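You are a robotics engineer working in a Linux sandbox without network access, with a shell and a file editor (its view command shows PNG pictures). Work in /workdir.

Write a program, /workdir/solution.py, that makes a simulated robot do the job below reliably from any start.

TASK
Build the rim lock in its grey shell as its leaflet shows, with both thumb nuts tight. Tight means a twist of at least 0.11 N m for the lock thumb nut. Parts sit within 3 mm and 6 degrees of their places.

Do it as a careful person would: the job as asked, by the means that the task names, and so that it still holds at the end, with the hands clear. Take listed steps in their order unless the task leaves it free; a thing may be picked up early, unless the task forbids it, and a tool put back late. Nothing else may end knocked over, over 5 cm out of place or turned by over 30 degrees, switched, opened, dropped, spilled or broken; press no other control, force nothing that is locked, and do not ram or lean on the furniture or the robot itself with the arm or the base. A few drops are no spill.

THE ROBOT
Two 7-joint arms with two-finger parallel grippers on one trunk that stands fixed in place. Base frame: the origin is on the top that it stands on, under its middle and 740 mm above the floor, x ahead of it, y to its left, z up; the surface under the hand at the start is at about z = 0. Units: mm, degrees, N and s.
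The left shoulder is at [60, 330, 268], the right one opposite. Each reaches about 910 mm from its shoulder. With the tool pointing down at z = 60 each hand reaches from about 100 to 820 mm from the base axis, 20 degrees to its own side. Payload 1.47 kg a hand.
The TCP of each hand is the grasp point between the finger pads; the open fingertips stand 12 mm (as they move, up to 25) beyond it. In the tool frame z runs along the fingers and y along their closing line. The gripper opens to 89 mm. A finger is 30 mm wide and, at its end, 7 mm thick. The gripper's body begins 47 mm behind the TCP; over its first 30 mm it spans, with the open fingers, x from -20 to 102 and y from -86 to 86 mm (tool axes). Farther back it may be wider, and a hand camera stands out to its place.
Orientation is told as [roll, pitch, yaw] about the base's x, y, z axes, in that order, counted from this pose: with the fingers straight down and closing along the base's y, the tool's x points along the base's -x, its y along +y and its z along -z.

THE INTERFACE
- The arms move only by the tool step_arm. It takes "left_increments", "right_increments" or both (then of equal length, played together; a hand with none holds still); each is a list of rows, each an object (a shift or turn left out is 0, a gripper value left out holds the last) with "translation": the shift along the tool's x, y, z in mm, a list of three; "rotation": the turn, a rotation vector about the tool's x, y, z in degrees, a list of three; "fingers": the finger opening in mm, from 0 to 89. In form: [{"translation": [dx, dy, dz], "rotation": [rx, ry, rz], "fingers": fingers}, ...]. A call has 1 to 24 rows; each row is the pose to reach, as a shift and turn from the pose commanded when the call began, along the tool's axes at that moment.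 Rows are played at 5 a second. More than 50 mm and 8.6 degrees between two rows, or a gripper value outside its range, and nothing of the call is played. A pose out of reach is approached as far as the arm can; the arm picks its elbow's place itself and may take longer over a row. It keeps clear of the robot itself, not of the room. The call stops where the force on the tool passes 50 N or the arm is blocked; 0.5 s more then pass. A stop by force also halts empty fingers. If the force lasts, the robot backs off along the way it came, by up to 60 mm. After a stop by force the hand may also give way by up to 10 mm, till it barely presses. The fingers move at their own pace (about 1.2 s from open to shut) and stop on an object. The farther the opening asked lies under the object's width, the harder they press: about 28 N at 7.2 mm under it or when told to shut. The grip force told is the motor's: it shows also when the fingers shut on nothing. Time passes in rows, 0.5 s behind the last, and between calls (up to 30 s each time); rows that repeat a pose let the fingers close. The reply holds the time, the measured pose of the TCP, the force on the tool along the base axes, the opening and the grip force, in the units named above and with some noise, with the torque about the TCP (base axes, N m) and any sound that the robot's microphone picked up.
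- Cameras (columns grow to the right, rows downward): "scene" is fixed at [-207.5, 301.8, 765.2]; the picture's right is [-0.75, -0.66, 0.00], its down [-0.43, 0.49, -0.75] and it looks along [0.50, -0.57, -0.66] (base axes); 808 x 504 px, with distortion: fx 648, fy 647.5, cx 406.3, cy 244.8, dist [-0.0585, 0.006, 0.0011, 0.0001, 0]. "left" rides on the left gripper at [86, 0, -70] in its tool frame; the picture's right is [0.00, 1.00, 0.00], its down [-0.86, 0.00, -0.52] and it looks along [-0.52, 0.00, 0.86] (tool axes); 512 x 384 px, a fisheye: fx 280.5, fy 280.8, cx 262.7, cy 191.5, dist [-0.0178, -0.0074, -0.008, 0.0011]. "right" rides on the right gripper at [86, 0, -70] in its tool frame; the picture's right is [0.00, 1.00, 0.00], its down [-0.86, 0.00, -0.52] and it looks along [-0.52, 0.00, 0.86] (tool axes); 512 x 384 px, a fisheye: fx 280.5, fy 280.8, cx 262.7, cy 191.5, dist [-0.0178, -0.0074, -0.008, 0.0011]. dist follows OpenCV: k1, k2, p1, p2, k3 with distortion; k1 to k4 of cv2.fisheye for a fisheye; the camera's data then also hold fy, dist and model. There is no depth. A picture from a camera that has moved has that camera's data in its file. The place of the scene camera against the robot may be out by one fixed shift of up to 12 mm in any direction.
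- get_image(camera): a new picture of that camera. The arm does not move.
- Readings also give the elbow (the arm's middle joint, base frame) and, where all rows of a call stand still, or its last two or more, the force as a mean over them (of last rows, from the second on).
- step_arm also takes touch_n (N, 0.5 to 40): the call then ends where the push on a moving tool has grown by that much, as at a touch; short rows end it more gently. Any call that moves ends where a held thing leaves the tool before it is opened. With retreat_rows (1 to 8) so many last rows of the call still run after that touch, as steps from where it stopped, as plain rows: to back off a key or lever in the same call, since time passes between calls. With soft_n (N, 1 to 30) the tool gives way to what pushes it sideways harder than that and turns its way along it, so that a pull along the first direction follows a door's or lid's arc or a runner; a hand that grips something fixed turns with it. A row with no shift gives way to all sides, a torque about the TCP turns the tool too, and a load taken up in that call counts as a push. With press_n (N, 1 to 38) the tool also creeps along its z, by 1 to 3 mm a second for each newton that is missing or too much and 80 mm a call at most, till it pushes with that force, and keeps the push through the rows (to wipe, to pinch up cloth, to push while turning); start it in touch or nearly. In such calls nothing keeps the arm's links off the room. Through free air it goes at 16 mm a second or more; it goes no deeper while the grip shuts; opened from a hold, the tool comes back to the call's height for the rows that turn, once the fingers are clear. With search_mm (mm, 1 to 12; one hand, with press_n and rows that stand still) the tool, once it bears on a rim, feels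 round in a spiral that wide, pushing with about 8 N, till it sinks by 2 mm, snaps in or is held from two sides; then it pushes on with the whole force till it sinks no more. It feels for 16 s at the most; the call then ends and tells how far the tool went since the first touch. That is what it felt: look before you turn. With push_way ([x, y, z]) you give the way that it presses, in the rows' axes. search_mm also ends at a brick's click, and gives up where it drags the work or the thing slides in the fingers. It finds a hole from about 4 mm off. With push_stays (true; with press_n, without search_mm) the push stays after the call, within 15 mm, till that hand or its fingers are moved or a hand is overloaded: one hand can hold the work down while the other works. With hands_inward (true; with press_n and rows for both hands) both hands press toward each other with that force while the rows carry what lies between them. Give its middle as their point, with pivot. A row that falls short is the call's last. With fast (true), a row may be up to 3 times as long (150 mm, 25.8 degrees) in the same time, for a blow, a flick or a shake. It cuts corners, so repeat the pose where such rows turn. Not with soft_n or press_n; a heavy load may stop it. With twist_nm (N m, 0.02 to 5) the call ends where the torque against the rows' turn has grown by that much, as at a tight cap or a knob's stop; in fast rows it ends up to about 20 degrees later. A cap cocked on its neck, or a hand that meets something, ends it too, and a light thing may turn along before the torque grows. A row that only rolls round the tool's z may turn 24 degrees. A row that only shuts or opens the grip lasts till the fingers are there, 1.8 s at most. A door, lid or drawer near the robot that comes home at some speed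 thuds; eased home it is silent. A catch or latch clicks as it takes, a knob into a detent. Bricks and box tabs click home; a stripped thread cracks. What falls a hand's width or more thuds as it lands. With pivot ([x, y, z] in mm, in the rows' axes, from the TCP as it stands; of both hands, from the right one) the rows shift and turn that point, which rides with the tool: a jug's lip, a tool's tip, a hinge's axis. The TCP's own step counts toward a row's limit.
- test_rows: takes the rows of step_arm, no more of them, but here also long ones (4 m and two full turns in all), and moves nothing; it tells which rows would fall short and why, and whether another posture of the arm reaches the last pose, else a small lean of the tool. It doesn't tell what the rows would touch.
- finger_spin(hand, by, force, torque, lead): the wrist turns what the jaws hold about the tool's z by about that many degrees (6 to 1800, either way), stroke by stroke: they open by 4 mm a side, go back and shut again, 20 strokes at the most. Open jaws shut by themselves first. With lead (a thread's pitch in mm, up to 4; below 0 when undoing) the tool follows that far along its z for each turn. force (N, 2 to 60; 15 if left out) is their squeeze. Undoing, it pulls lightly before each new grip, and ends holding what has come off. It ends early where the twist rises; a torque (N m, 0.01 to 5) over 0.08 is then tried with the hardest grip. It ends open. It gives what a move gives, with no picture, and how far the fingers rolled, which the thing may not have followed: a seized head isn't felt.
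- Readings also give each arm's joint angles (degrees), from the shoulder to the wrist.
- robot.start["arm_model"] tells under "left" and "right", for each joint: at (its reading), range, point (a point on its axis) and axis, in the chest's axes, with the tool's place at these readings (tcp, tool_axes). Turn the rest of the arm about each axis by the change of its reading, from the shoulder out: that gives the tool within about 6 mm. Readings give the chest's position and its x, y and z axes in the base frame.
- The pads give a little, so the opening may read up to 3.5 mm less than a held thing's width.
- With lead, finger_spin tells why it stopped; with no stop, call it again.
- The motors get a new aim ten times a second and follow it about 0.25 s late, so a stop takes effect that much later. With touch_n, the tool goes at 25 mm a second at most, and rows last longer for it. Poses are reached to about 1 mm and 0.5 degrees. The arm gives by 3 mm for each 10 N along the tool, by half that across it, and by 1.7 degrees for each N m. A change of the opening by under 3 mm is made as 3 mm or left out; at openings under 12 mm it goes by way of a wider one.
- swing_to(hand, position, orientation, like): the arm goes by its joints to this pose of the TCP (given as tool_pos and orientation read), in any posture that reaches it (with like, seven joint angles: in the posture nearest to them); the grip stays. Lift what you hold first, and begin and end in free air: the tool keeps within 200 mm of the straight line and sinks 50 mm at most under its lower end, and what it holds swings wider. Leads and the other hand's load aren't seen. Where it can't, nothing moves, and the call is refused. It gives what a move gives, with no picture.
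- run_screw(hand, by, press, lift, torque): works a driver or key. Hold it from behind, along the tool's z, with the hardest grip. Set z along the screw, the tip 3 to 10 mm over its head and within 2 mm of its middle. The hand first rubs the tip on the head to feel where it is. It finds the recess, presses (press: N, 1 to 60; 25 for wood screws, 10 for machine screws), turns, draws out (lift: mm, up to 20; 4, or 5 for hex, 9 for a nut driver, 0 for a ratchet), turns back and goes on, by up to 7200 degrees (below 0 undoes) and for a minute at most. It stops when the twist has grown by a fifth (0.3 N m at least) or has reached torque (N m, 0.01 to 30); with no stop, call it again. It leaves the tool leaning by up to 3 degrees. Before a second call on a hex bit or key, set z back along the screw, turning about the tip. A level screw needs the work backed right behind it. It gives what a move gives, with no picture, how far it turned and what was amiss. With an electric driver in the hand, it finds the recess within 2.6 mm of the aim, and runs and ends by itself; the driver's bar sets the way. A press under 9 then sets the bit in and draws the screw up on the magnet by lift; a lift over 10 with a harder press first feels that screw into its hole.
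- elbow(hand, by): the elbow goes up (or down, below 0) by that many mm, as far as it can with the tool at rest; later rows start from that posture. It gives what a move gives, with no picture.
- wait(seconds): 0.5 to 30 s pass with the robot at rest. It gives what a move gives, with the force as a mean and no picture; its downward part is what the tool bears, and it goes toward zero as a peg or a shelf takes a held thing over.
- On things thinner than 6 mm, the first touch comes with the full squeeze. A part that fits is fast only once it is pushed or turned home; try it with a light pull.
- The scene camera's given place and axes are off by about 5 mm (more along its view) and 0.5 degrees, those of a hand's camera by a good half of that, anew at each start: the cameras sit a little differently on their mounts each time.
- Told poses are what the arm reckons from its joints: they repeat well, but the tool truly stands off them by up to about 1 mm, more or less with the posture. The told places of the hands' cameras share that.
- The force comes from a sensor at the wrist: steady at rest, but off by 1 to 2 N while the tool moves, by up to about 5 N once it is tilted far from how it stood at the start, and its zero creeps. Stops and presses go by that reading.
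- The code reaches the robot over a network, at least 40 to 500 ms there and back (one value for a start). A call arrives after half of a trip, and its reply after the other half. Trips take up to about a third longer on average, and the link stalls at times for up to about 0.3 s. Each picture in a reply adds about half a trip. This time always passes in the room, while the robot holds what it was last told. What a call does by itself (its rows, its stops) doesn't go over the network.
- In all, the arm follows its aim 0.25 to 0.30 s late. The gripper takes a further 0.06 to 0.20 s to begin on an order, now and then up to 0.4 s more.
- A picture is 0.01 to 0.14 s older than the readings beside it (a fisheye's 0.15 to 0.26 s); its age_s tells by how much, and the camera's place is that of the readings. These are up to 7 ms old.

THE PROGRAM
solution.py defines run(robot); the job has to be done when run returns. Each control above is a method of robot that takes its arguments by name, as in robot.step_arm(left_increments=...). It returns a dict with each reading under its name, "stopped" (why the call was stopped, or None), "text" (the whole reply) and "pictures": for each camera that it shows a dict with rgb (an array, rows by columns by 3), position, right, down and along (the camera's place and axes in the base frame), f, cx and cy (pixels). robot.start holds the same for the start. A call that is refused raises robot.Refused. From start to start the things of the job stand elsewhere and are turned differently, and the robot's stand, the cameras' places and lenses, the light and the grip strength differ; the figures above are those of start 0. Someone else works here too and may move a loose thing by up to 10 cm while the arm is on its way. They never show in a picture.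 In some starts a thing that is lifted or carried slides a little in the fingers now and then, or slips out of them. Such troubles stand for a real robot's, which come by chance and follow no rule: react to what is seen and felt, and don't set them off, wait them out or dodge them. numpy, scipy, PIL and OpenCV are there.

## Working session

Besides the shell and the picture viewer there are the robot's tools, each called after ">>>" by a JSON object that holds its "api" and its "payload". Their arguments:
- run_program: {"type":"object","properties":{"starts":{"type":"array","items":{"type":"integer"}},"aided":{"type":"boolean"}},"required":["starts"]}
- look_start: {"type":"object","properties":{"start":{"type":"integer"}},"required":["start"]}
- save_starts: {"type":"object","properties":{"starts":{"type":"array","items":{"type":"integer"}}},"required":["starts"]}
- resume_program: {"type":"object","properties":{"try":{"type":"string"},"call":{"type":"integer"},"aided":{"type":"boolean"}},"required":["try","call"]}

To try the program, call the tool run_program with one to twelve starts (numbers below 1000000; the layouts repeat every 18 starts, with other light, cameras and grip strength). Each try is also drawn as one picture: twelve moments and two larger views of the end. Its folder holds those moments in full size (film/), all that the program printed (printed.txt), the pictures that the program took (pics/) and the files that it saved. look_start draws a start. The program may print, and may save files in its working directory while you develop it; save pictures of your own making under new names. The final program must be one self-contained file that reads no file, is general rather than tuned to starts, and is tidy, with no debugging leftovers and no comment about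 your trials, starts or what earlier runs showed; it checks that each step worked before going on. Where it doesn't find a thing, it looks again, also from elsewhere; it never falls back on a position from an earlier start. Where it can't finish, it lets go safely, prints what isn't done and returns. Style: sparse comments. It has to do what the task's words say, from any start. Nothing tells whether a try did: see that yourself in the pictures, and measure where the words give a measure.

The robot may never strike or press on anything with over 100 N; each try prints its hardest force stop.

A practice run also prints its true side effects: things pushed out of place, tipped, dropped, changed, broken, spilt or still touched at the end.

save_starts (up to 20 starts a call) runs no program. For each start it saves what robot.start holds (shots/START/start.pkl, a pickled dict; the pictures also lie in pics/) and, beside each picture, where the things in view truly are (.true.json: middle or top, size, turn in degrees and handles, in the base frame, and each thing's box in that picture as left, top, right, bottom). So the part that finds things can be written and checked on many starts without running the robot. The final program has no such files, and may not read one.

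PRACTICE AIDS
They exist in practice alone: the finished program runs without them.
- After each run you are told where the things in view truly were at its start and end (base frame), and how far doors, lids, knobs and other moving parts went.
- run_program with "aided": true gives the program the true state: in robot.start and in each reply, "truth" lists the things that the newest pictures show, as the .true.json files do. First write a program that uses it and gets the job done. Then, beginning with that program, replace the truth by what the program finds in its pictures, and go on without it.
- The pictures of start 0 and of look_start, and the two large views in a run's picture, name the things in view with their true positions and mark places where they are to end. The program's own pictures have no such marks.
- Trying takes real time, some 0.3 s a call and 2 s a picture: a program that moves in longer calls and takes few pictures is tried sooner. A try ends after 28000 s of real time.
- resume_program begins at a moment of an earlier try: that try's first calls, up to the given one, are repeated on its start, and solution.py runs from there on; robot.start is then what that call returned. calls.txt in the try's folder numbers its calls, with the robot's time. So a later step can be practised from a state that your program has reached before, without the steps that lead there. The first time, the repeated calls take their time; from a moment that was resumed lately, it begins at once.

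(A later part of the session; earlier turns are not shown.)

```bash
cd /workdir; wc -l src/*.py
```

```text
   101 src/a_geom.py
   137 src/b_shape.py
   226 src/c_view.py
   135 src/d_colour.py
    93 src/d_parts.py
   107 src/d_table.py
   150 src/e_arm.py
   164 src/f_bench.py
    96 src/f_volume.py
   269 src/g_find.py
   253 src/h_plan.py
   415 src/i_work.py
  2146 total
```

```bash
cd /workdir; cat src/d_table.py src/h_plan.py
```

```text
AROUND = tuple(range(0, 360, 15))


class Grip:
    """A way to hold a part: where, across which direction and how wide.

    The fingertips hold at the height tip; where floor is given they first feel for that height. spare is the room a
    side to let go with in the shell; a grip without it only serves to fetch the part.
    """

    def __init__(self, x, y, across, width, floor, tip, spare=None, turns=(0, 180)):
        self.x, self.y, self.across, self.width = x, y, across, width
        self.floor, self.tip, self.spare, self.turns = floor, tip, spare, turns
        self.is_pinch = tip is None

    def hold(self, extra, lean):
        """The tool's pose in the part's frame. A leaning finger takes the part near its lowest corner."""
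        R = tool(self.across - 90 + extra, lean)
        edge = np.array([14.0 * np.sign(-R[2, 0]), 0, 0]) if lean else np.zeros(3)
        corner = np.array([self.x, self.y, self.tip]) + R @ edge * (1, 1, 0) * (1 - min(abs(lean) / 45, 0.6))
        return frame(corner - R @ (edge + (0, 0, reach_of_tips(self.width))), R)


class Part:
    """A part of the kit, and where it is thought to be.

    face is the height that shows most from above, period the turn after which it looks the same, drop how far above
    its seat the hand has to let it go, and tilts how far from level it may lie.
    """

    def __init__(self, name, shape, face, seat=np.eye(4), grips=(), period=360, heights=(0,), drop=0.0, tilts=0.0, doubts=(0, 180)):
        self.name, self.shape, self.face, self.seat, self.grips = name, shape, face, seat, grips
        self.period, self.drop, self.tilts, self.doubts = period, drop, tilts, doubts
        self.rests = [flat(0, 0, z) for z in heights]
        self.skin = shape.skin(3.0)
        self.centre, self.length = (self.skin.min(0) + self.skin.max(0)) / 2, np.ptp(self.skin[:, :2], axis=0).max()
        self.fine_skin = shape.skin(0.5 + self.length / 70)
        self.clears = (33 if seat[2, 3] > 18 else 36 if period == 90 else 20) - seat[2, 3]
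        inner = np.random.default_rng(0).uniform(self.skin.min(0), self.skin.max(0), (2000, 3))
        self.weight = inner[shape.depth(inner) < 0].mean(0)
        self.detour, self.lies = (100, 72) if self.is_knob else (15, 0)
        self.pose, self.seated, self.fallen = None, False, False

    @property
    def thing(self):
        return self.shape, self.pose

    @property
    def middle(self):
        return apply(self.pose, self.centre)

    @property
    def bottom(self):
        return apply(self.pose, self.shape.vertices)[:, 2].min()

    @property
    def cloud(self):
        return apply(self.pose, np.vstack([self.shape.vertices, self.skin[::25]]))

    @property
    def is_lever(self):
        return self.name.endswith("lever")

    @property
    def is_nut(self):
        return self.period == 1

    @property
    def is_knob(self):
        return self.period == 90

    def tidied(self, T):
        """The pose among those that look like T that is simplest to work with."""
        about = frame(self.centre)
        if self.period == 180:
            T = min((T @ about @ frame(R=turn([a, 0, 0])) @ inv(about) for a in range(0, 360, 90)), key=tilt_of)
        if self.period < 180 and tilt_of(T) > 20:
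            T = T @ flat(0, 0, 0, bearing(T[2]) + 90)
        if tilt_of(T) < 2.5:
            T = flat(*apply(T, self.centre), yaw_of(T)) @ inv(about)
        return T

    def seats(self):
        """The poses in the shell's frame that all look the same."""
        return [self.seat @ flat(0, 0, 0, a) for a in range(0, 360, max(self.period, 15))]


def kit():
    """The parts in the leaflet's order."""
    parts = [Part("dead bolt", dead_bolt_shape(), 10, flat(-30.6, -28),
                  [Grip(-34.1, 0, 0, 39, None, 9.8, 3.5), Grip(-28, 0, 90, 27.8, 0, 3)])]
    for k, (name, colour, outer, inner) in enumerate((("brass", BRASS, (-2.9, 4.9), (-2.6, 6.6)), ("black", DARK, (-3.7, 3.1), (-5.6, 3.9)),
                                                      ("copper", COPPER, (-2.9, 3.4), (-4.3, 5.2)))):
        seat = flat(16, -28, 3 * k + 3, (np.mean(outer) + 0.4) * 1.35) @ flat(-23.1, 0)
        grips = [Grip(-1, 0, 90, 24.3, 0, -0.1, 3), Grip(0, 0, 0, 66.4, 0, -0.1)]
        parts.append(Part(f"{name} lever", lever_shape(colour, outer, inner), 3, seat, grips, heights=(16, 0), drop=9.3 - 3 * k))
    parts += [Part("latch bolt", latch_shape(), 11, flat(-26.7, 33.1), [Grip(-13, 0, 90, 8.2, 0, 2, 1.9)]),
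              Part("latch spring", spring_shape(), 8, flat(55.8, 33.1), [Grip(0, 0, 90, 9.7, 0, 4.6, 1.5), Grip(0, 0, 0, 33.8, 0, 1)],
                   180, drop=1.2, doubts=(0,)),
              Part("follower", follower_shape(), 18, flat(12, 4), [Grip(0, -2.5, 0, 18.3, 0, 13, 2.5), Grip(0, 6.5, 90, 31.3, 0, 4)],
                   doubts=(0, 90, 180, 270)),
              Part("cover", cover_shape(), 3, flat(0, 0, 20), [Grip(12, 4, 18, 32.2, 2.8, 4, 5, AROUND)], heights=(8,), tilts=6)]
    parts += [Part(f"{name} thumb nut", nut_shape(), 12, flat(x, y, 22.8), [Grip(0, 0, 0, 19.3, 0, 3.5, 4, AROUND)], 1, drop=4.7, doubts=(0,))
              for name, (x, y) in zip(("first", "second"), STUDS)]
    return parts + [Part("knob", knob_shape(), 64, flat(12, 4, 4.5), [Grip(0, 0, 0, 46.8, None, 47, 6, AROUND)], 90, doubts=(0,))]


# ---------------------------------------------------------------- choosing a grip

LEANS = (0, 12, -12, 22, -22, 32, -32, 42, -42)
LEANINGS = np.array([tool(0, pitch, roll) for pitch in range(-35, 81, 5) for roll in range(-45, 46, 5)])


class Plan:
    """A grip in use. hold is the tool's pose in the part's frame, span the gap that the fingers need to come down."""

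    def __init__(self, grip, hold, span, cost, lean=0, skew=0):
        self.grip, self.hold, self.span, self.cost, self.lean, self.skew = grip, hold, span, cost, lean, skew
        self.opening = self.room = self.seat = None


def usual_plans(part):
    """The part's own grips, also leaning and askew."""
    for grip, lean in itertools.product(part.grips, LEANS):
        for extra, skew in itertools.product(grip.turns, (0,) if grip.turns is AROUND else (0, 15, -15, 28, -28)):
            span = grip.width / np.cos(np.radians(skew)) + 28 * abs(np.tan(np.radians(skew)))
            cost = abs(lean) / 4 + abs(skew) / 2 + 3 * (part.length > 140) * abs(heading(extra)[1]) + 1 + part.is_knob * heading(4 * extra)[0]
            yield Plan(grip, grip.hold(extra + skew, lean), span, cost, lean, skew)


def pinch_turns(pose):
    """Tool turns that close along one of the pose's axes, or a little more level than it, with their costs."""
    for axis, level, lean in itertools.product([*pose[:3, :3].T, *-pose[:3, :3].T], (0, 15, 30), (0, 15, -15, 30, -30, 42, -40, 54, 63)):
        slope = np.degrees(np.arcsin(axis[2].clip(-1, 1)))
        roll = np.sign(slope) * max(abs(slope) - level, 0)
        if abs(slope) > level - 10 and abs(roll) < 48 and np.hypot(lean, roll) < 64:
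            yield turn(UP * (bearing(axis) - 90)) @ turn([roll, 0, 0]) @ tool(0, lean), np.hypot(lean, roll) / 10


def finger_room(tips, width, points):
    """How much wider than width each finger can open among the points, all in the tool's axes."""
    depth = tips[:, 2:] - points[:, 2]
    room = np.abs(points[:, 1] - tips[:, 1:2]) - width[:, None] / 2
    in_the_way = (np.abs(points[:, 0] - tips[:, :1]) < 14.8) & (depth > -0.3) & (room > -1)
    return np.where(in_the_way, room - np.where(depth > 7.3, 14.4, 7), 9).min(1, initial=9)


def pinches(part, near):
    """Ways to take a part that lies anyhow. They cost more the less they bite and the less upright they can set it down."""
    near = near[part.shape.depth(apply(inv(part.pose), near)) < 30]
    skin = apply(part.pose, part.shape.skin(1 + part.length / 60))
    anchors, floor = np.random.default_rng(0).permutation(skin)[:120], skin[:, 2].min()
    for R, cost in pinch_turns(part.pose):
        q, weight = (skin @ R).astype(np.float32), apply(part.pose, part.weight) @ R
        tilts = np.degrees(np.arccos((LEANINGS[:, 2] @ R.T @ part.pose[:3, 2]).clip(-1, 1)))
        cost += part.detour + np.abs(tilts - part.lies).min() / 4
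        for depth, shift in itertools.product((3, 7), (-8, 0, 8)):
            tips = anchors @ R + (shift, 0, depth)
            for _ in range(2):
                bite = np.minimum(14 - np.abs(q[:, 0] - tips[:, :1]), tips[:, 2:] - q[:, 2])
                sides = [np.where(bite > 0, side * q[:, 1], -1e4) for side in (1, -1)]
                high, low = (y.max(1) for y in sides)
                tips[:, 1], width = (high - low) / 2, high + low
                under = floor - tips @ R[2] + 14 * abs(R[2, 0]) + (width.clip(0) / 2 + 9) * abs(R[2, 1])
                tips[:, 2] += under.clip(0) / R[2, 2]
            pads = [(y > y.max(1, keepdims=True) - 0.8) * bite.clip(0, 6) for y in sides]
            first, second = (pad @ q[:, ::2] / (pad.sum(1, keepdims=True) + 1e-6) for pad in pads)
            bite, slope = np.minimum(*(pad.max(1) for pad in pads)), np.linalg.norm(first - second, axis=1) / width.clip(8)
            lever = np.linalg.norm(np.insert((first + second) / 2, 1, tips[:, 1], 1) - weight, axis=1)
            costs = cost + 2 * (6 - bite) + 12 * slope + lever / 6 + 4 * (7 - width).clip(0)
            good = np.flatnonzero((bite > 1.4) & (slope < 0.7) & (width < 78) & (under < 0.5))
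            good = good[finger_room(tips[good], width[good], near @ R) > 0.8]
            for k in good[np.argsort(costs[good])[:4]]:
                hold = inv(part.pose) @ backed(frame(R @ tips[k], R), reach_of_tips(width[k]))
                yield Plan(Grip(0, 0, 0, float(width[k]), None, None), hold, float(width[k]), costs[k])


@functools.cache
def fingertips(opening):
    return hand_shape(opening).skin(0.7, PADS)


def relief(points, low, size):
    """The height of the topmost point over each millimetre of a square."""
    heights, cells = np.full((size, size), -99, np.float32), (points[:, :2] - low).round().astype(int)
    inside = np.all((cells >= 0) & (cells < size), 1)
    np.maximum.at(heights, tuple(cells[inside].T), points[inside, 2])
    return heights


def resting(heights, points):
    """For each place on a relief but its border, how far down the points can come."""
    under, size = -relief(points * (1, 1, -1), -40, 81), len(heights) - 80
    found = np.full((size, size), -99, np.float32)
    for i, j in np.argwhere(under < 20):
        np.maximum(found, heights[i:i + size, j:j + size] - under[i, j], out=found)
    return found


def shifted(heights, shift):
    return np.roll(heights, -shift[:2].round().astype(int), (0, 1))


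class Planner(Finder):
    """Chooses how to take a part and where to put it."""

    def around(self, T, *but):
        points = self.obstacles(*but)
        return points[np.linalg.norm(points[:, :2] - T[:2, 3], axis=1) < 300].astype(np.float32)

    def wrist_cost(self, T):
        return (wrist_turn(self.arm.base, T) / 80) ** 2

    def seat_for(self, part, plan, points):
        """The best of the part's equal seats for this grip and its cost; no seat if the grip won't do in the shell."""
        if plan.grip.spare is not None and (part.is_knob or not (plan.lean or plan.skew)):
            tools = [(self.shell.pose @ seat @ plan.hold, seat) for seat in part.seats()]
            for T, seat in sorted(tools, key=lambda pair: self.wrist_cost(pair[0]))[:3]:
                if self.can_work_at(T) and room_for(raised(T, part.drop), plan.grip.width + 2 * plan.grip.spare, points) > -1.2:
                    return seat, self.wrist_cost(T)
        return None, part.detour * (not plan.grip.is_pinch)

    def neighbours(self, part, views):
        """The known things near a part, and the unknown ones as columns."""
        points = self.around(part.pose, part)
        if part.bottom > self.table + 4:
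            return points
        chart, taken = self.clutter(views, part.middle[:2] - 90, part.middle[:2] + 90)
        feet = chart.points[taken]
        for other in self.located():
            feet = feet[np.min([other.shape.depth(apply(inv(other.pose), feet + UP * z)) for z in (0, 10, 20)], 0) > 4]
        return np.vstack([points] + [feet + UP * z for z in (1, 10, 20, 30, 38)])

    def clearance(self, part, plan, points):
        """Sets the plan's opening. Returns the room that the hand then has on its way to the part."""
        grip, T = plan.grip, part.pose @ plan.hold
        low = T if grip.floor is None else raised(T, grip.floor - grip.tip + 1)
        for spare in (5, 2.5, 1.5 if grip.is_pinch else min(grip.spare or 2.5, 2.5)):
            plan.opening = plan.span + 2 * spare
            room = room_for(low, plan.opening, points)
            if room > 0 or not grip.is_pinch:
                room = min(room, room_for(low, plan.span + 1, points) + 2, *(room_for(backed(T, d), plan.opening, points) for d in (10, 20, 45)))
            if room > 1.5:
                break
        return room

    def cheapest(self, part, plans, near, failed):
        inside, own, best = self.around(self.shell.pose, part), apply(part.pose, part.skin), None
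        plans = [plan for plan in plans if plan.span < 82 and (part.pose @ plan.hold)[2, 2] < -0.42]
        for plan in plans:
            plan.cost += self.wrist_cost(part.pose @ plan.hold)
            for distance, angle in (gap(plan.hold, hold) for hold in failed):
                plan.cost += 25 * np.exp(-(angle / 15) ** 2 - (distance / 12) ** 2)
        for plan in sorted(plans, key=lambda plan: plan.cost):
            grip, T = plan.grip, part.pose @ plan.hold
            if best and plan.cost > best.cost:
                break
            if lowest(T, grip.width, 4) < 10 or (part.is_knob and lowest(T, plan.span + 10) < self.table):
                continue
            room = plan.room = self.clearance(part, plan, near)
            plan.cost += max(0, 6 - room) / 2 + (room < 0.5) * (20 - 3 * room)
            if (best and plan.cost > best.cost) or (grip.is_pinch and room < -1):
                continue
            if ((plan.lean or plan.skew or grip.is_pinch) and room_for(T, plan.opening, own) < 0.5) or not self.can_work_at(T):
                continue
            plan.seat, cost = self.seat_for(part, plan, inside)
            plan.cost += cost
            if (not best or plan.cost < best.cost) and self.clears_body(T, plan.opening):
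                best = plan
        return best

    def choose(self, part, near, failed):
        """The cheapest way to take the part from where it lies, or None."""
        plans = [self.cheapest(part, usual_plans(part), near, failed) if tilt_of(part.pose) < 7 + part.tilts or part.is_knob else None]
        if not plans[0] or plans[0].cost > 30:
            near = near[near[:, 2] > part.bottom + 0.7]
            plans.append(self.cheapest(part, pinches(part, near), near, failed))
        best = min(filter(None, plans), key=lambda plan: plan.cost, default=None)
        best and note("  plan", "pinch" if best.grip.is_pinch else (best.grip.across, best.lean, best.skew), tilt_of(part.pose @ best.hold @ np.diag([1, -1, -1, 1])), "cost", best.cost, "span", best.span, "opening", best.opening, "seat", best.seat is not None)  # DEBUG
        return best

    def slides(self, part, near):
        """For each direction, the shift that the part has room for and is best gripped after, as (cost, shift)."""
        near = near[part.shape.depth(apply(inv(part.pose), near)) < 60]
        tops = near[near[:, 2] > apply(part.pose, part.weight)[2]]
        walls = near[spatial.cKDTree(tops[:, :2]).query(near[:, :2])[0] < 0.1]
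        for way in map(heading, yaw_of(part.pose) + np.arange(0, 360, 45)):
            depths, found = [part.shape.depth(apply(inv(part.pose), walls - way * d)) for d in range(25)], [(85, way * 6)]
            for d in (4, 8, 12, 18, 24):
                if max(np.sum(depth < -0.2) for depth in depths[:d + 1]) > 1.5 * np.sum(depths[0] < -0.2) + 3:
                    break
                costs = [plan.cost for plan in pinches(part, near - way * d) if plan.span > 7]
                found.append((min(costs + [55]) + 8 * ramp(depths[d], 14, 0).sum() / ramp(depths[0], 14, 0).sum().clip(1) - min(d, 12) / 2, way * d))
                if d > 8 and found[-1][0] < 25:
                    break
            yield min(found, key=lambda pair: pair[0])

    def push_for(self, part, near, failed):
        """A pose and opening from which a fingertip shifts the part, the shift, and whether it gets behind the part for that."""
        skin, low, options = apply(part.pose, part.shape.skin(1.0)), part.middle[:2] - 120, []
        reliefs, slides = [relief(points, low, 241) for points in (skin, near)], list(self.slides(part, near))
        places = np.dstack([*np.indices((161, 161)) + (low + 40)[:, None, None], np.zeros((161, 161))])
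        for yaw, pitch, roll, opening in itertools.product((0, 90, 180, 270), (0, 22, -22, 42, -38), (0, 20, -20), (0, 50)):
            R = tool(yaw_of(part.pose) + yaw, pitch, roll)
            hand = fingertips(opening) @ R.T
            tip = hand[hand[:, 2] < hand[:, 2].min() + 0.3]
            tip = tip[(tip @ R[:, 1] > 0) == (tip[0] @ R[:, 1] > 0)].mean(0)
            on_part, on_others = (resting(heights, hand - tip) for heights in reliefs)
            for cost, shift in slides:
                floor = np.max([shifted(on_others, shift * share) for share in np.linspace(0, 1, 7)], 0).clip(part.bottom) + 0.8
                z = np.maximum(cv2.dilate(on_part, np.ones((3, 3))), floor)
                bite, miss = (shifted(on_part, unit(shift) * 5) - z).clip(0, 4), places - part.middle * (1, 1, 0)
                gain = np.where(bite > 1, 8 + 3 * bite, 2 * (on_part - floor).clip(-99, 4)) - np.abs(np.cross(miss, unit(shift))[..., 2]) / 3
                best = np.unravel_index((gain - np.linalg.norm(miss, axis=2) / 20).argmax(), gain.shape)
                T = frame(places[best] + UP * z[best] - tip, R)
                cost += np.hypot(pitch, roll) / 15 + self.wrist_cost(T) - gain[best] + 99 * (gain[best] < -5)
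                cost += sum(12 * (unit(shift) @ way > 0.9) * (1 + (gap(T, other)[1] < 30)) for other, way in failed)
                options.append((cost, T, opening, shift, bite[best] > 1))
        for cost, T, opening, shift, behind in sorted(options, key=lambda option: option[0])[:200]:
            if self.can_work_at(T) and all(room_for(moved(T, step), opening, near) > -0.3 for step in (0, shift, 20 * UP)):
                note("  push", cost, apply(inv(self.shell.pose), apply(T, UP * reach_of_tips(opening))), T[:3, 2] @ self.shell.pose[:3, :3], opening, shift @ self.shell.pose[:3, :3], behind)  # DEBUG
                failed.append((T, unit(shift)))
                return T, opening, shift, behind
        raise Trouble(f"the {part.name} is out of reach")

    def uprights(self, part):
        """Poses of the held part on the table at the origin, as upright as the hand can lean, then ever less so."""
        hold, last, goal = inv(self.inside), -20, part.lies * self.plan.grip.is_pinch
        poses = [np.eye(4)] * bool(hold[2, 2] < -0.6) + [frame(R=R) @ self.inside for R in LEANINGS]
        for P in sorted(poses, key=lambda P: abs(tilt_of(P) - goal) - tilt_of(P @ hold) / 10):
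            P = moved(P, -apply(P, part.centre))
            bottom, fingers = apply(P, part.shape.vertices)[:, 2].min(), lowest(P @ hold, self.arm.width + 10)
            P = raised(P, -min(bottom, fingers + 0.5))
            if abs(tilt_of(P) - goal) > last + 8 and fingers > bottom - 12 and lowest(P @ hold, self.arm.width + 10, 4) > 8:
                last = abs(tilt_of(P) - goal)
                yield P

    def free_places(self, part):
        """Poses on bare table from which the held part is easily taken again, best first."""
        chart, taken = self.clutter([], *BENCH)
        spots = chart.points[::6, ::6].reshape(-1, 3) * (1, 1, 0)
        room = 3 * ndimage.distance_transform_edt(~taken & chart.seen)[::6, ::6].ravel() - part.length / 2
        points = self.obstacles()
        room = np.minimum(room, spatial.cKDTree(points[::4, :2]).query(spots[:, :2])[0] - part.length / 2)
        cost = np.abs(np.linalg.norm(spots - self.arm.base, axis=1) - 380) / 40 + np.linalg.norm(spots - self.arm.aim[:3, 3], axis=1) / 120
        cost += np.maximum(0, 45 + 25 * self.plan.grip.is_pinch - room) / 3 + 100 * (room < 15) + 100 * (np.linalg.norm(spots, axis=1) < 240)
        cost += np.maximum(0, np.degrees(np.arctan2(*(spots - self.arm.base).T[1::-1])) - 45)
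        inside = self.around(self.shell.pose)
        again = [plan for plan in usual_plans(part) if plan.cost < 2.1 and self.seat_for(part, plan, inside)[0] is not None][::1 + 2 * (part.period < 180)]
        for upright, spot in itertools.product(itertools.islice(self.uprights(part), 6), spots[np.argsort(cost)[:40]]):
            poses = [flat(*spot, a) @ upright for a in range(0, 360, 20)]
            costs = [self.wrist_cost(P @ inv(self.inside)) - 9 * part.is_knob * P[:3, 2] @ unit(spot - self.arm.base) +
                     min([self.wrist_cost(flat(*spot, yaw_of(P)) @ plan.hold) for plan in again] or [0]) for P in poses]
            for k in np.argsort(costs)[:4 + 8 * self.plan.grip.is_pinch]:
                T = poses[k] @ inv(self.inside)
                if min(room_for(pose, self.arm.width + 12, points) for pose in (T, backed(T, 45))) > 8 and self.can_work_at(T):
                    yield poses[k]
                    break
```

```bash
cd /workdir; cat src/i_work.py
```

```text
# ---------------------------------------------------------------- taking up and putting down

STEADY = (0.7, 0.3, 0.1, 0.2, 0.1, 0.3)


class Picker(Planner):
    """Takes parts up, keeps an eye on them and puts them down."""

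    def holds(self):
        return self.held is not None and self.arm.width > max(self.plan.grip.width - 4, 0.6)

    def approach(self, part, plan, views):
        """Brings the hand over the part and looks once more. Returns the pose to grip at."""
        self.travel(backed(part.pose @ plan.hold, 45))
        view, others = self.arm.look(), self.things(part)
        pose = fit(part.shape, self.refine(part, part.pose, views + [view]), [view], (0.3, 0.3, 0, 0, 0, 0), others, (3, 2, 1.5), frame(part.middle))
        merit = self.merit(part.shape, pose, [view], others, ())
        note("  pick", merit, truth_error(self, part))  # DEBUG
        if merit < 0.6 - 0.3 * plan.grip.is_pinch:
            raise Trouble(f"the {part.name} is no longer where it was")
        part.pose = pose
        if part.is_knob and tilt_of(pose) < 20:
            self.read_spindle(part, view)
        return pose @ plan.hold

    def descend(self, part, plan, T):
        """Feels the way down round the part. Returns the pose to grip at, put right by the touch."""
        arm, grip = self.arm, plan.grip
        self.move(arm.toward(backed(T, 32)), rest=4, fingers=plan.opening)
        if grip.floor is None:
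            if arm.feel(backed(T, 20), 4) or arm.feel(T):
                note("  touch", gap(arm.pose, T)[0])  # DEBUG
                if gap(arm.pose, T)[0] > 3 * grip.is_pinch:
                    raise Trouble(f"the fingers met something above the {part.name}")
                return backed(arm.pose, 0.3)
            return T
        low = raised(T, grip.floor - grip.tip + reach_of_tips(plan.opening) - reach_of_tips(grip.width))
        touched = arm.feel(backed(low, 8), 4) or arm.feel(low) or (not self.is_in_shell(part) and arm.feel(raised(low, -4)))
        miss = arm.pose[2, 3] - low[2, 3]
        note("  floor", touched, miss)  # DEBUG
        if miss > 3:
            raise Trouble(f"the fingers met something above the {part.name}")
        if touched and not plan.lean:
            part.pose, T = raised(part.pose, miss), raised(T, miss)
        return T

    def pick(self, part, plan, views):
        arm, grip = self.arm, plan.grip
        T = self.descend(part, plan, self.approach(part, plan, views))
        arm.settle(T)
        if gap(arm.pose, T)[0] > 2 + grip.is_pinch:
            raise Trouble(f"the hand does not get to the {part.name}")
        arm.grip(0 if grip.is_pinch else max(grip.width - 8, 0), 4)
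        note("  width", arm.width)  # DEBUG
        if not (min(max(grip.width - 3.5, 0.6), 4) if grip.is_pinch else grip.width - 3.5) < arm.width < plan.span + 2.5 + 4 * grip.is_pinch:
            raise Trouble(f"the {part.name} is not between the fingers")
        self.held, self.plan = part, plan
        if grip.is_pinch:
            grip.width, self.inside = arm.width, inv(plan.hold)
        else:
            self.see_grip(part, plan, arm.look())

    def see_grip(self, part, plan, view):
        """Finds how the shutting fingers have shifted the part."""
        axes = flat(*apply(view.hand, UP * reach_of_tips(view.width)), bearing(view.hand[:3, 1]) - 90)
        tilt, spin = part.tilts / 3, (1.5 + abs(plan.skew) / 4) * (part.period > 90 or tilt_of(part.pose) > 20)
        poses = [fit(part.shape, axes @ flat(0, 0, 0, a) @ inv(axes) @ part.pose, [view], (0.1, 0.5, 0, tilt, tilt, spin), axes=axes,
                     reaches=(4, 3, 2, 1.5)) for a in {0, plan.skew / 2, plan.skew}]
        part.pose = max(poses, key=lambda pose: agreement(part.shape, pose, [view])[0])
        if part.is_knob:
            self.read_spindle(part, view)
        self.inside, self.match = inv(view.hand) @ part.pose, agreement(part.shape, part.pose, [view])[0]
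        note("  gripped", self.match, truth_in_hand(self, part.pose))  # DEBUG

    def lift(self):
        arm = self.arm
        if self.is_in_shell(self.held) or (self.plan.grip.is_pinch and not self.is_by_column(arm.aim)):
            self.move(raised(arm.aim, 25), rest=0, step=5, touch_n=20)
            self.move(raised(arm.aim, 25), rest=0)
        else:
            if self.held.is_lever or not self.is_by_column(arm.aim):
                self.move(raised(arm.aim, 8), rest=0, step=8)
            self.move(backed(arm.aim, 40), rest=0)

    def see_held(self, view, margin=0.1):
        """Follows the part where it has plainly slid in the fingers. False if it can't be made out."""
        part, hand = self.held, view.hand
        if not self.holds():
            raise Trouble(f"the {part.name} has slipped out")
        axes, kept = hand @ frame((0, 0, reach_of_tips(self.arm.width) - 5 - 9 * part.is_knob)), hand @ self.inside
        part.pose, best = kept, agreement(part.shape, kept, [view])[0]
        wide = part.length > 140
        sigma, reaches = ((3, 1, 2, 3, 3, 3), (12, 9, 6, 4, 3, 2, 1.5)) if wide else ((2, 0.3, 0.3, 0.3, 2, 0.3), (6, 4, 3, 2, 1.5, 1.5))
        starts = [(x, 0, z, 0, a, 0) for z, x, a in itertools.product((0, 2, 4.5), (0, 3, -3), (0, 5, -5))]
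        if part.is_knob:
            sigma, starts = (1, 0.5, 1, 2, 3, 0), [(0, 0, z, b, a, 0) for z, b, a in itertools.product((0, 2, 4.5), (0, 4, -4), (0, 5, -5, 11, -11))]
        for k, start in enumerate(starts[:not wide] + starts):
            if k > 1 and best > 0.75 * self.match:
                break
            steady = k == 0 and not wide
            pose = fit(part.shape, axes @ twist(np.array(start)) @ inv(axes) @ kept, [view], STEADY if steady else sigma, (), reaches, axes)
            match, slid = agreement(part.shape, pose, [view])[0], np.abs(apply(pose, part.skin) - apply(kept, part.skin)).max()
            if match > max(best + margin, 0.9 * self.match * (k > 1)) and slid > 1.2 - wide:
                part.pose, best = pose, match
            elif steady:
                best = max(best, match)
            note("    in hand", k, best, match, untwist(inv(axes) @ pose @ inv(kept) @ axes), part.pose is not kept, truth_in_hand(self, part.pose)) if k == 0 or part.pose is pose else 0  # DEBUG
        if part.is_knob and part.pose[2, 3] > 55:
            self.read_spindle(part, view)
        self.inside = inv(hand) @ part.pose
        return best > 0.5 * self.match

    def let_go(self, pose, spare):
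        arm, part = self.arm, self.held
        arm.play([raised(arm.aim, 0.3)] * 4, max(arm.width, self.plan.grip.width) + 2 * spare)
        self.held, part.pose = None, pose
        self.back_off()

    def back_off(self):
        arm = self.arm
        arm.aim = arm.pose
        arm.line(backed(arm.aim, 48), rest=0, step=12)
        arm.line(raised(arm.aim, max(0, 50 - lowest(arm.aim, 89))), 89, rest=0)

    def put_down(self, part):
        """Sets the held part on a free spot of the table."""
        arm = self.arm
        if not self.plan.grip.is_pinch and not self.see_held(arm.look()):
            self.inside = inv(self.plan.hold)
        for P in itertools.islice(self.free_places(part), 12):
            T = raised(P, self.table) @ inv(self.inside)
            try:
                self.travel(raised(T, 55))
            except NoWay:
                continue
            if not arm.feel(raised(T, 10), 4):
                arm.feel(raised(T, -5 - 10 * self.plan.grip.is_pinch))
            note("  put down", P[:2, 3], tilt_of(P), arm.pose[2, 3] - T[2, 3])  # DEBUG
            if arm.pose[2, 3] < T[2, 3] + 15 + 25 * self.plan.grip.is_pinch:
                part.fallen |= self.plan.grip.is_pinch
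                return self.let_go(P, 5 + 7 * self.plan.grip.is_pinch)
            self.move(raised(T, 55))
        raise Trouble(f"there is no room for the {part.name}")

    def push(self, part, near, failed):
        """Shifts a part that can't be gripped a little way with a fingertip: from behind, or else by rubbing on its top."""
        arm = self.arm
        T, opening, shift, behind = self.push_for(part, near, failed)
        arm.grip(opening, 1)
        self.travel(raised(T, 45))
        part.fallen = True
        if arm.feel(raised(T, 8), 4) or arm.feel(raised(T, -10 * (not behind))):
            note("    rub", arm.pose[2, 3] - T[2, 3])  # DEBUG
            arm.line(moved(arm.aim, shift), step=2, rest=0, press_n=4, push_way=(-arm.aim[2, :3]).tolist())
        elif behind:
            arm.line(moved(arm.aim, shift + 2 * unit(shift)), step=2, touch_n=15)
        note("    pushed", (arm.pose - T)[:3, 3] @ self.shell.pose[:3, :3], arm.force)  # DEBUG
        arm.aim = arm.pose
        arm.line(moved(arm.aim, 3 * UP - unit(shift)), rest=0)
        arm.line(raised(arm.aim, 45), rest=0, step=12)
        arm.grip(89, 1)

    def recover(self):
        """After a mishap, empties the hand and gets it clear."""
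        arm = self.arm
        arm.aim = arm.pose
        if self.holds():
            arm.line(raised(arm.aim, max(0, 58 - apply(arm.aim @ self.inside, self.held.skin)[:, 2].min())), step=10)
            return self.put_down(self.held)
        if self.held:
            part, self.held = self.held, None
            part.pose, part.fallen = flat(*(apply(arm.pose @ self.inside, part.centre) - part.centre)[:2], 10), True
            part.pose = raised(part.pose, (15 + 33 * part.is_knob) * self.is_in_shell(part))
        if arm.aim[2, 3] < 100:
            arm.grip(arm.width + 6, 3)
            self.back_off()
        arm.grip(89, 1)


# ---------------------------------------------------------------- building the lock

NUDGES = [(0, 0.5, 0), (0, 1, 0), (0.8, 0, 0), (0, 0, 0.8), (0, 1.5, 0), (1.5, 0, 0), (0, 0, 1.6)]
TWISTS = [(0, 0, 7), (0, 0.8, 0), (0.8, 0, 0), (0, 0, 15), (0, 0, 23), (0, 0, 31), (0, 0, 39)]
TIGHT = 0.16


class Worker(Picker):
    """Sets the parts in, one after the other."""

    upset = False

    def watch(self, view, margin=0.1):
        if not self.see_held(view, margin) or tilt_of(self.inside @ self.plan.hold) > 7 + 10 * self.held.is_knob:
            raise Trouble(f"the {self.held.name} has turned in the fingers")

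    def see_shell(self, view):
        """Where the shell appears from the arm's present posture."""
        others = [part.thing for part in self.parts if part.seated or part is self.held]
        self.drift = fit_group([self.shell.thing], [view], (0.3, 0.3, 0, 0, 0, 0.05), self.shell.pose, others, (3, 2, 1.5))
        note("    shell", untwist(inv(self.shell.pose) @ self.drift @ self.shell.pose), agreement(self.shell.shape, self.drift @ self.shell.pose, [view], others))  # DEBUG

    def target(self):
        part, seat = self.held, self.plan.seat
        if part.is_knob:
            follower = self.named["follower"]
            return follower.pose @ inv(follower.seat) @ seat
        return self.shell.pose @ seat

    def over(self, height, nudge=(0, 0, 0)):
        """The tool's pose that holds the part this high over its seat."""
        return self.drift @ self.target() @ flat(*nudge[:2], height, nudge[2]) @ inv(self.inside)

    def line_up(self, heights):
        arm = self.arm
        for k, height in enumerate(heights):
            self.move(arm.toward(self.over(height)), rest=0)
            view = arm.look()
            self.watch(view)
            self.see_shell(view)
            if k and gap(arm.pose, self.over(height))[0] < 0.5:
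                break
        arm.settle(self.over(heights[-1]))

    def height(self):
        return self.arm.pose[2, 3] - self.over(0)[2, 3]

    def lower(self, part, nudge):
        """Lowers the part until it bears on something. True if it is far enough down."""
        arm = self.arm
        for force in (3, 5):
            arm.feel(self.over(-3, nudge), force=force)
            note("  down", nudge, self.height(), untwist(inv(self.drift @ self.target()) @ arm.pose @ self.inside)[[0, 1, 5]])  # DEBUG
            if not self.holds():
                raise Trouble(f"the {part.name} has slipped out")
            if self.height() < part.drop + 2.4:
                return True
        return False

    def set_in(self, part):
        arm, near = self.arm, part.clears + 4
        self.drift = np.eye(4)
        self.travel(self.over(max(near + 15, 45 - part.seat[2, 3])))
        self.line_up((near + 15, near, near))
        pattern = [side * np.array(nudge) for nudge in (TWISTS if part.is_knob else NUDGES) for side in (-1, 1)]
        nudge, deepest, nudges = np.zeros(3), np.inf, []
        for k in range(40):
            if self.lower(part, nudge):
                return
            if self.height() < deepest - 1.2:
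                reached = untwist(inv(self.drift @ self.target()) @ arm.pose @ self.inside)[[0, 1, 5]]
                deepest, nudges = self.height(), [reached * (k > 0) + step for step in pattern]
            if not nudges:
                break
            nudge = nudges.pop(0)
            self.move(raised(arm.aim, 1.8), step=3)
            if k % 3 == 0:
                self.watch(arm.look(), 0.25)
            arm.settle(self.over(self.height(), nudge))
        raise Trouble(f"the {part.name} does not go in")

    def tighten(self, nut):
        arm, seat = self.arm, self.shell.pose @ nut.seat
        self.held, nut.pose = None, seat
        for _ in range(5):
            reply = self.link.call("finger_spin", hand=arm.name, by=1800, torque=TIGHT, lead=1.0, force=15)
            note("  spin", reply["stopped"], reply.get("fingers rolled"), arm.pose[:3, 3] - (seat @ self.plan.hold)[:3, 3], [l for l in reply["text"].split("\n") if "sound" in l])  # DEBUG
            if reply["stopped"] or arm.pose[2, 3] < (seat @ self.plan.hold)[2, 3] - 4:
                break
        if "torque asked for" not in (reply["stopped"] or ""):
            raise Trouble(f"the {nut.name} is not tight")
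        self.back_off()

    def offset(self, part):
        """How far the part is from the nearest of its seats: across, in height and in degrees."""
        errors = [untwist(inv(self.shell.pose @ seat @ frame(part.centre)) @ part.pose @ frame(part.centre)) for seat in part.seats()]
        error = min(errors, key=lambda error: np.linalg.norm(error[3:]))
        return np.linalg.norm(error[:2]), abs(error[2]), np.linalg.norm(error[3:5 if part.is_nut else 6])

    def sits(self, part):
        across, height, angle = self.offset(part)
        return np.hypot(across, height) < 2.3 and height < 1.8 and angle < 4.8

    def check(self, part, views):
        """Whether the views show the part in its place."""
        others = self.things(part)
        sigma = (2, 2, 0.7, 1, 1, 4 * (not part.is_nut))
        found = []
        for x, y, a in ((0, 0, 0), (4, 0, 0), (-4, 0, 0), (8, 0, 0), (-8, 0, 0), (0, 3.5, 0), (0, -3.5, 0), (0, 0, 9), (0, 0, -9)):
            T = part.pose @ flat(x, y, 0, a)
            T = fit(part.shape, T, views, sigma, others, (5, 4, 3, 2, 1.5, 1.5), T @ frame(part.centre))
            found.append((self.merit(part.shape, T, views, others, ()) - 0.1 * bool(found), T))
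        merit, part.pose = max(found, key=lambda pair: pair[0])
        note("  check", part.name, self.offset(part), merit, agreement(part.shape, part.pose, views, others), truth_error(self, part))  # DEBUG
        part.seated = self.sits(part) and merit + max(novelty(apply(part.pose, part.skin), views, others), 0) > 0.68
        part.fallen |= not part.seated
        return part.seated

    def confirm(self, part):
        views = self.portraits()
        if self.check(part, views):
            self.record = views
        return part.seated

    def uncover(self, part):
        """Moves the cover aside, since the missing part may lie under it."""
        cover = self.named["cover"]
        if not (part.fallen or part is cover or cover.seated or cover.pose is None):
            spot = cover.middle
            self.install(cover, aside=True)
            part.pose = flat(*spot[:2])

    def attempt(self, part, aside, failed):
        """Takes the part one step nearer to its place. True once it is there."""
        before, views = part.pose, self.find(part)
        if self.sits(part) and not part.is_nut and self.confirm(part):
            return True
        if before is None or gap(before, part.pose)[0] > 5:
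            failed.clear()
            self.pushes = []
        near, (across, height, angle) = self.neighbours(part, views), self.offset(part)
        plan, on_stud = self.choose(part, near, failed), part.is_nut and across < 2.5 and height < 8 and angle < 4
        self.tries += 1
        awkward = plan and (plan.room < 0.5 - 2 * (across < 6 and height < 3 and angle < 10) or plan.cost > 45 + 100 * part.is_knob)
        if not plan or (awkward and self.tries % 3 and self.is_in_shell(part)):
            self.push(part, near, self.pushes)
            return False
        failed.append(plan.hold)
        self.pick(part, plan, views)
        failed.clear()
        if not on_stud:
            from_shell = self.is_in_shell(part)
            self.lift()
            if plan.seat is None or aside:
                self.put_down(part)
                if from_shell and not self.named["cover"].seated:
                    self.record = self.portraits()
                    self.review()
                return aside
            self.set_in(part)
        if part.is_nut:
            self.tighten(part)
        else:
            self.let_go(self.target(), plan.grip.spare)
        return self.confirm(part)

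    def install(self, part, aside=False):
        failed, self.pushes, self.tries, self.enough = [], [], 0, SURE
        for _ in range(20):
            try:
                if self.upset:
                    self.recover()
                    self.upset = False
                if self.attempt(part, aside, failed):
                    return
            except Missing:
                if self.enough == LIKELY:
                    raise
                self.uncover(part)
                self.enough = LIKELY
            except Trouble as trouble:
                print(f"{trouble}; trying again")
                self.upset = True
        raise Trouble(f"the {part.name} is not in its place")

    def review(self):
        """Sets in again what later work has disturbed."""
        parts = [part for part, after in itertools.pairwise(self.parts) if part.seated and not (part.is_lever and after.is_lever and after.seated)]
        for _ in range(3):
            loose = [part for part in parts if not self.check(part, self.record)]
            if not loose:
                return
            for part in loose:
                self.record = []
                self.install(part)
        raise Trouble("the parts don't stay in their places")

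    def build(self):
        self.make_room()
        for offset in (0, 15, -15):
            self.survey(offset)
            if self.find_shell():
                break
        else:
            raise Trouble("the shell is not to be found")
        self.find_leaflets()
        self.measure_shell()
        self.record = self.portraits()
        self.spot_parts()
        for part in self.parts:
            note("==", part.name, self.link.readings["time_s"], len(LOG)); TAG[0] = part.name  # DEBUG
            if part.name == "cover":
                self.review()
            self.install(part)

    def finish(self):
        """Leaves the hand empty and well clear of the work."""
        try:
            if self.upset or self.held:
                self.recover()
            self.move(raised(self.arm.aim, max(0, 170 - self.arm.aim[2, 3])))
        except Trouble as trouble:
            print(f"{trouble}.")
        undone = [part.name for part in self.parts if not part.seated]
        print(f"Not in place: {', '.join(undone)}." if undone else "The lock is built and both thumb nuts are tight.")


def run(robot):
    worker = Worker(robot)
    try:
        worker.build()
    except Trouble as trouble:
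        print(f"Stopping: {trouble}.")
    finally:  # DEBUG
        dump()  # DEBUG
    worker.finish()
```

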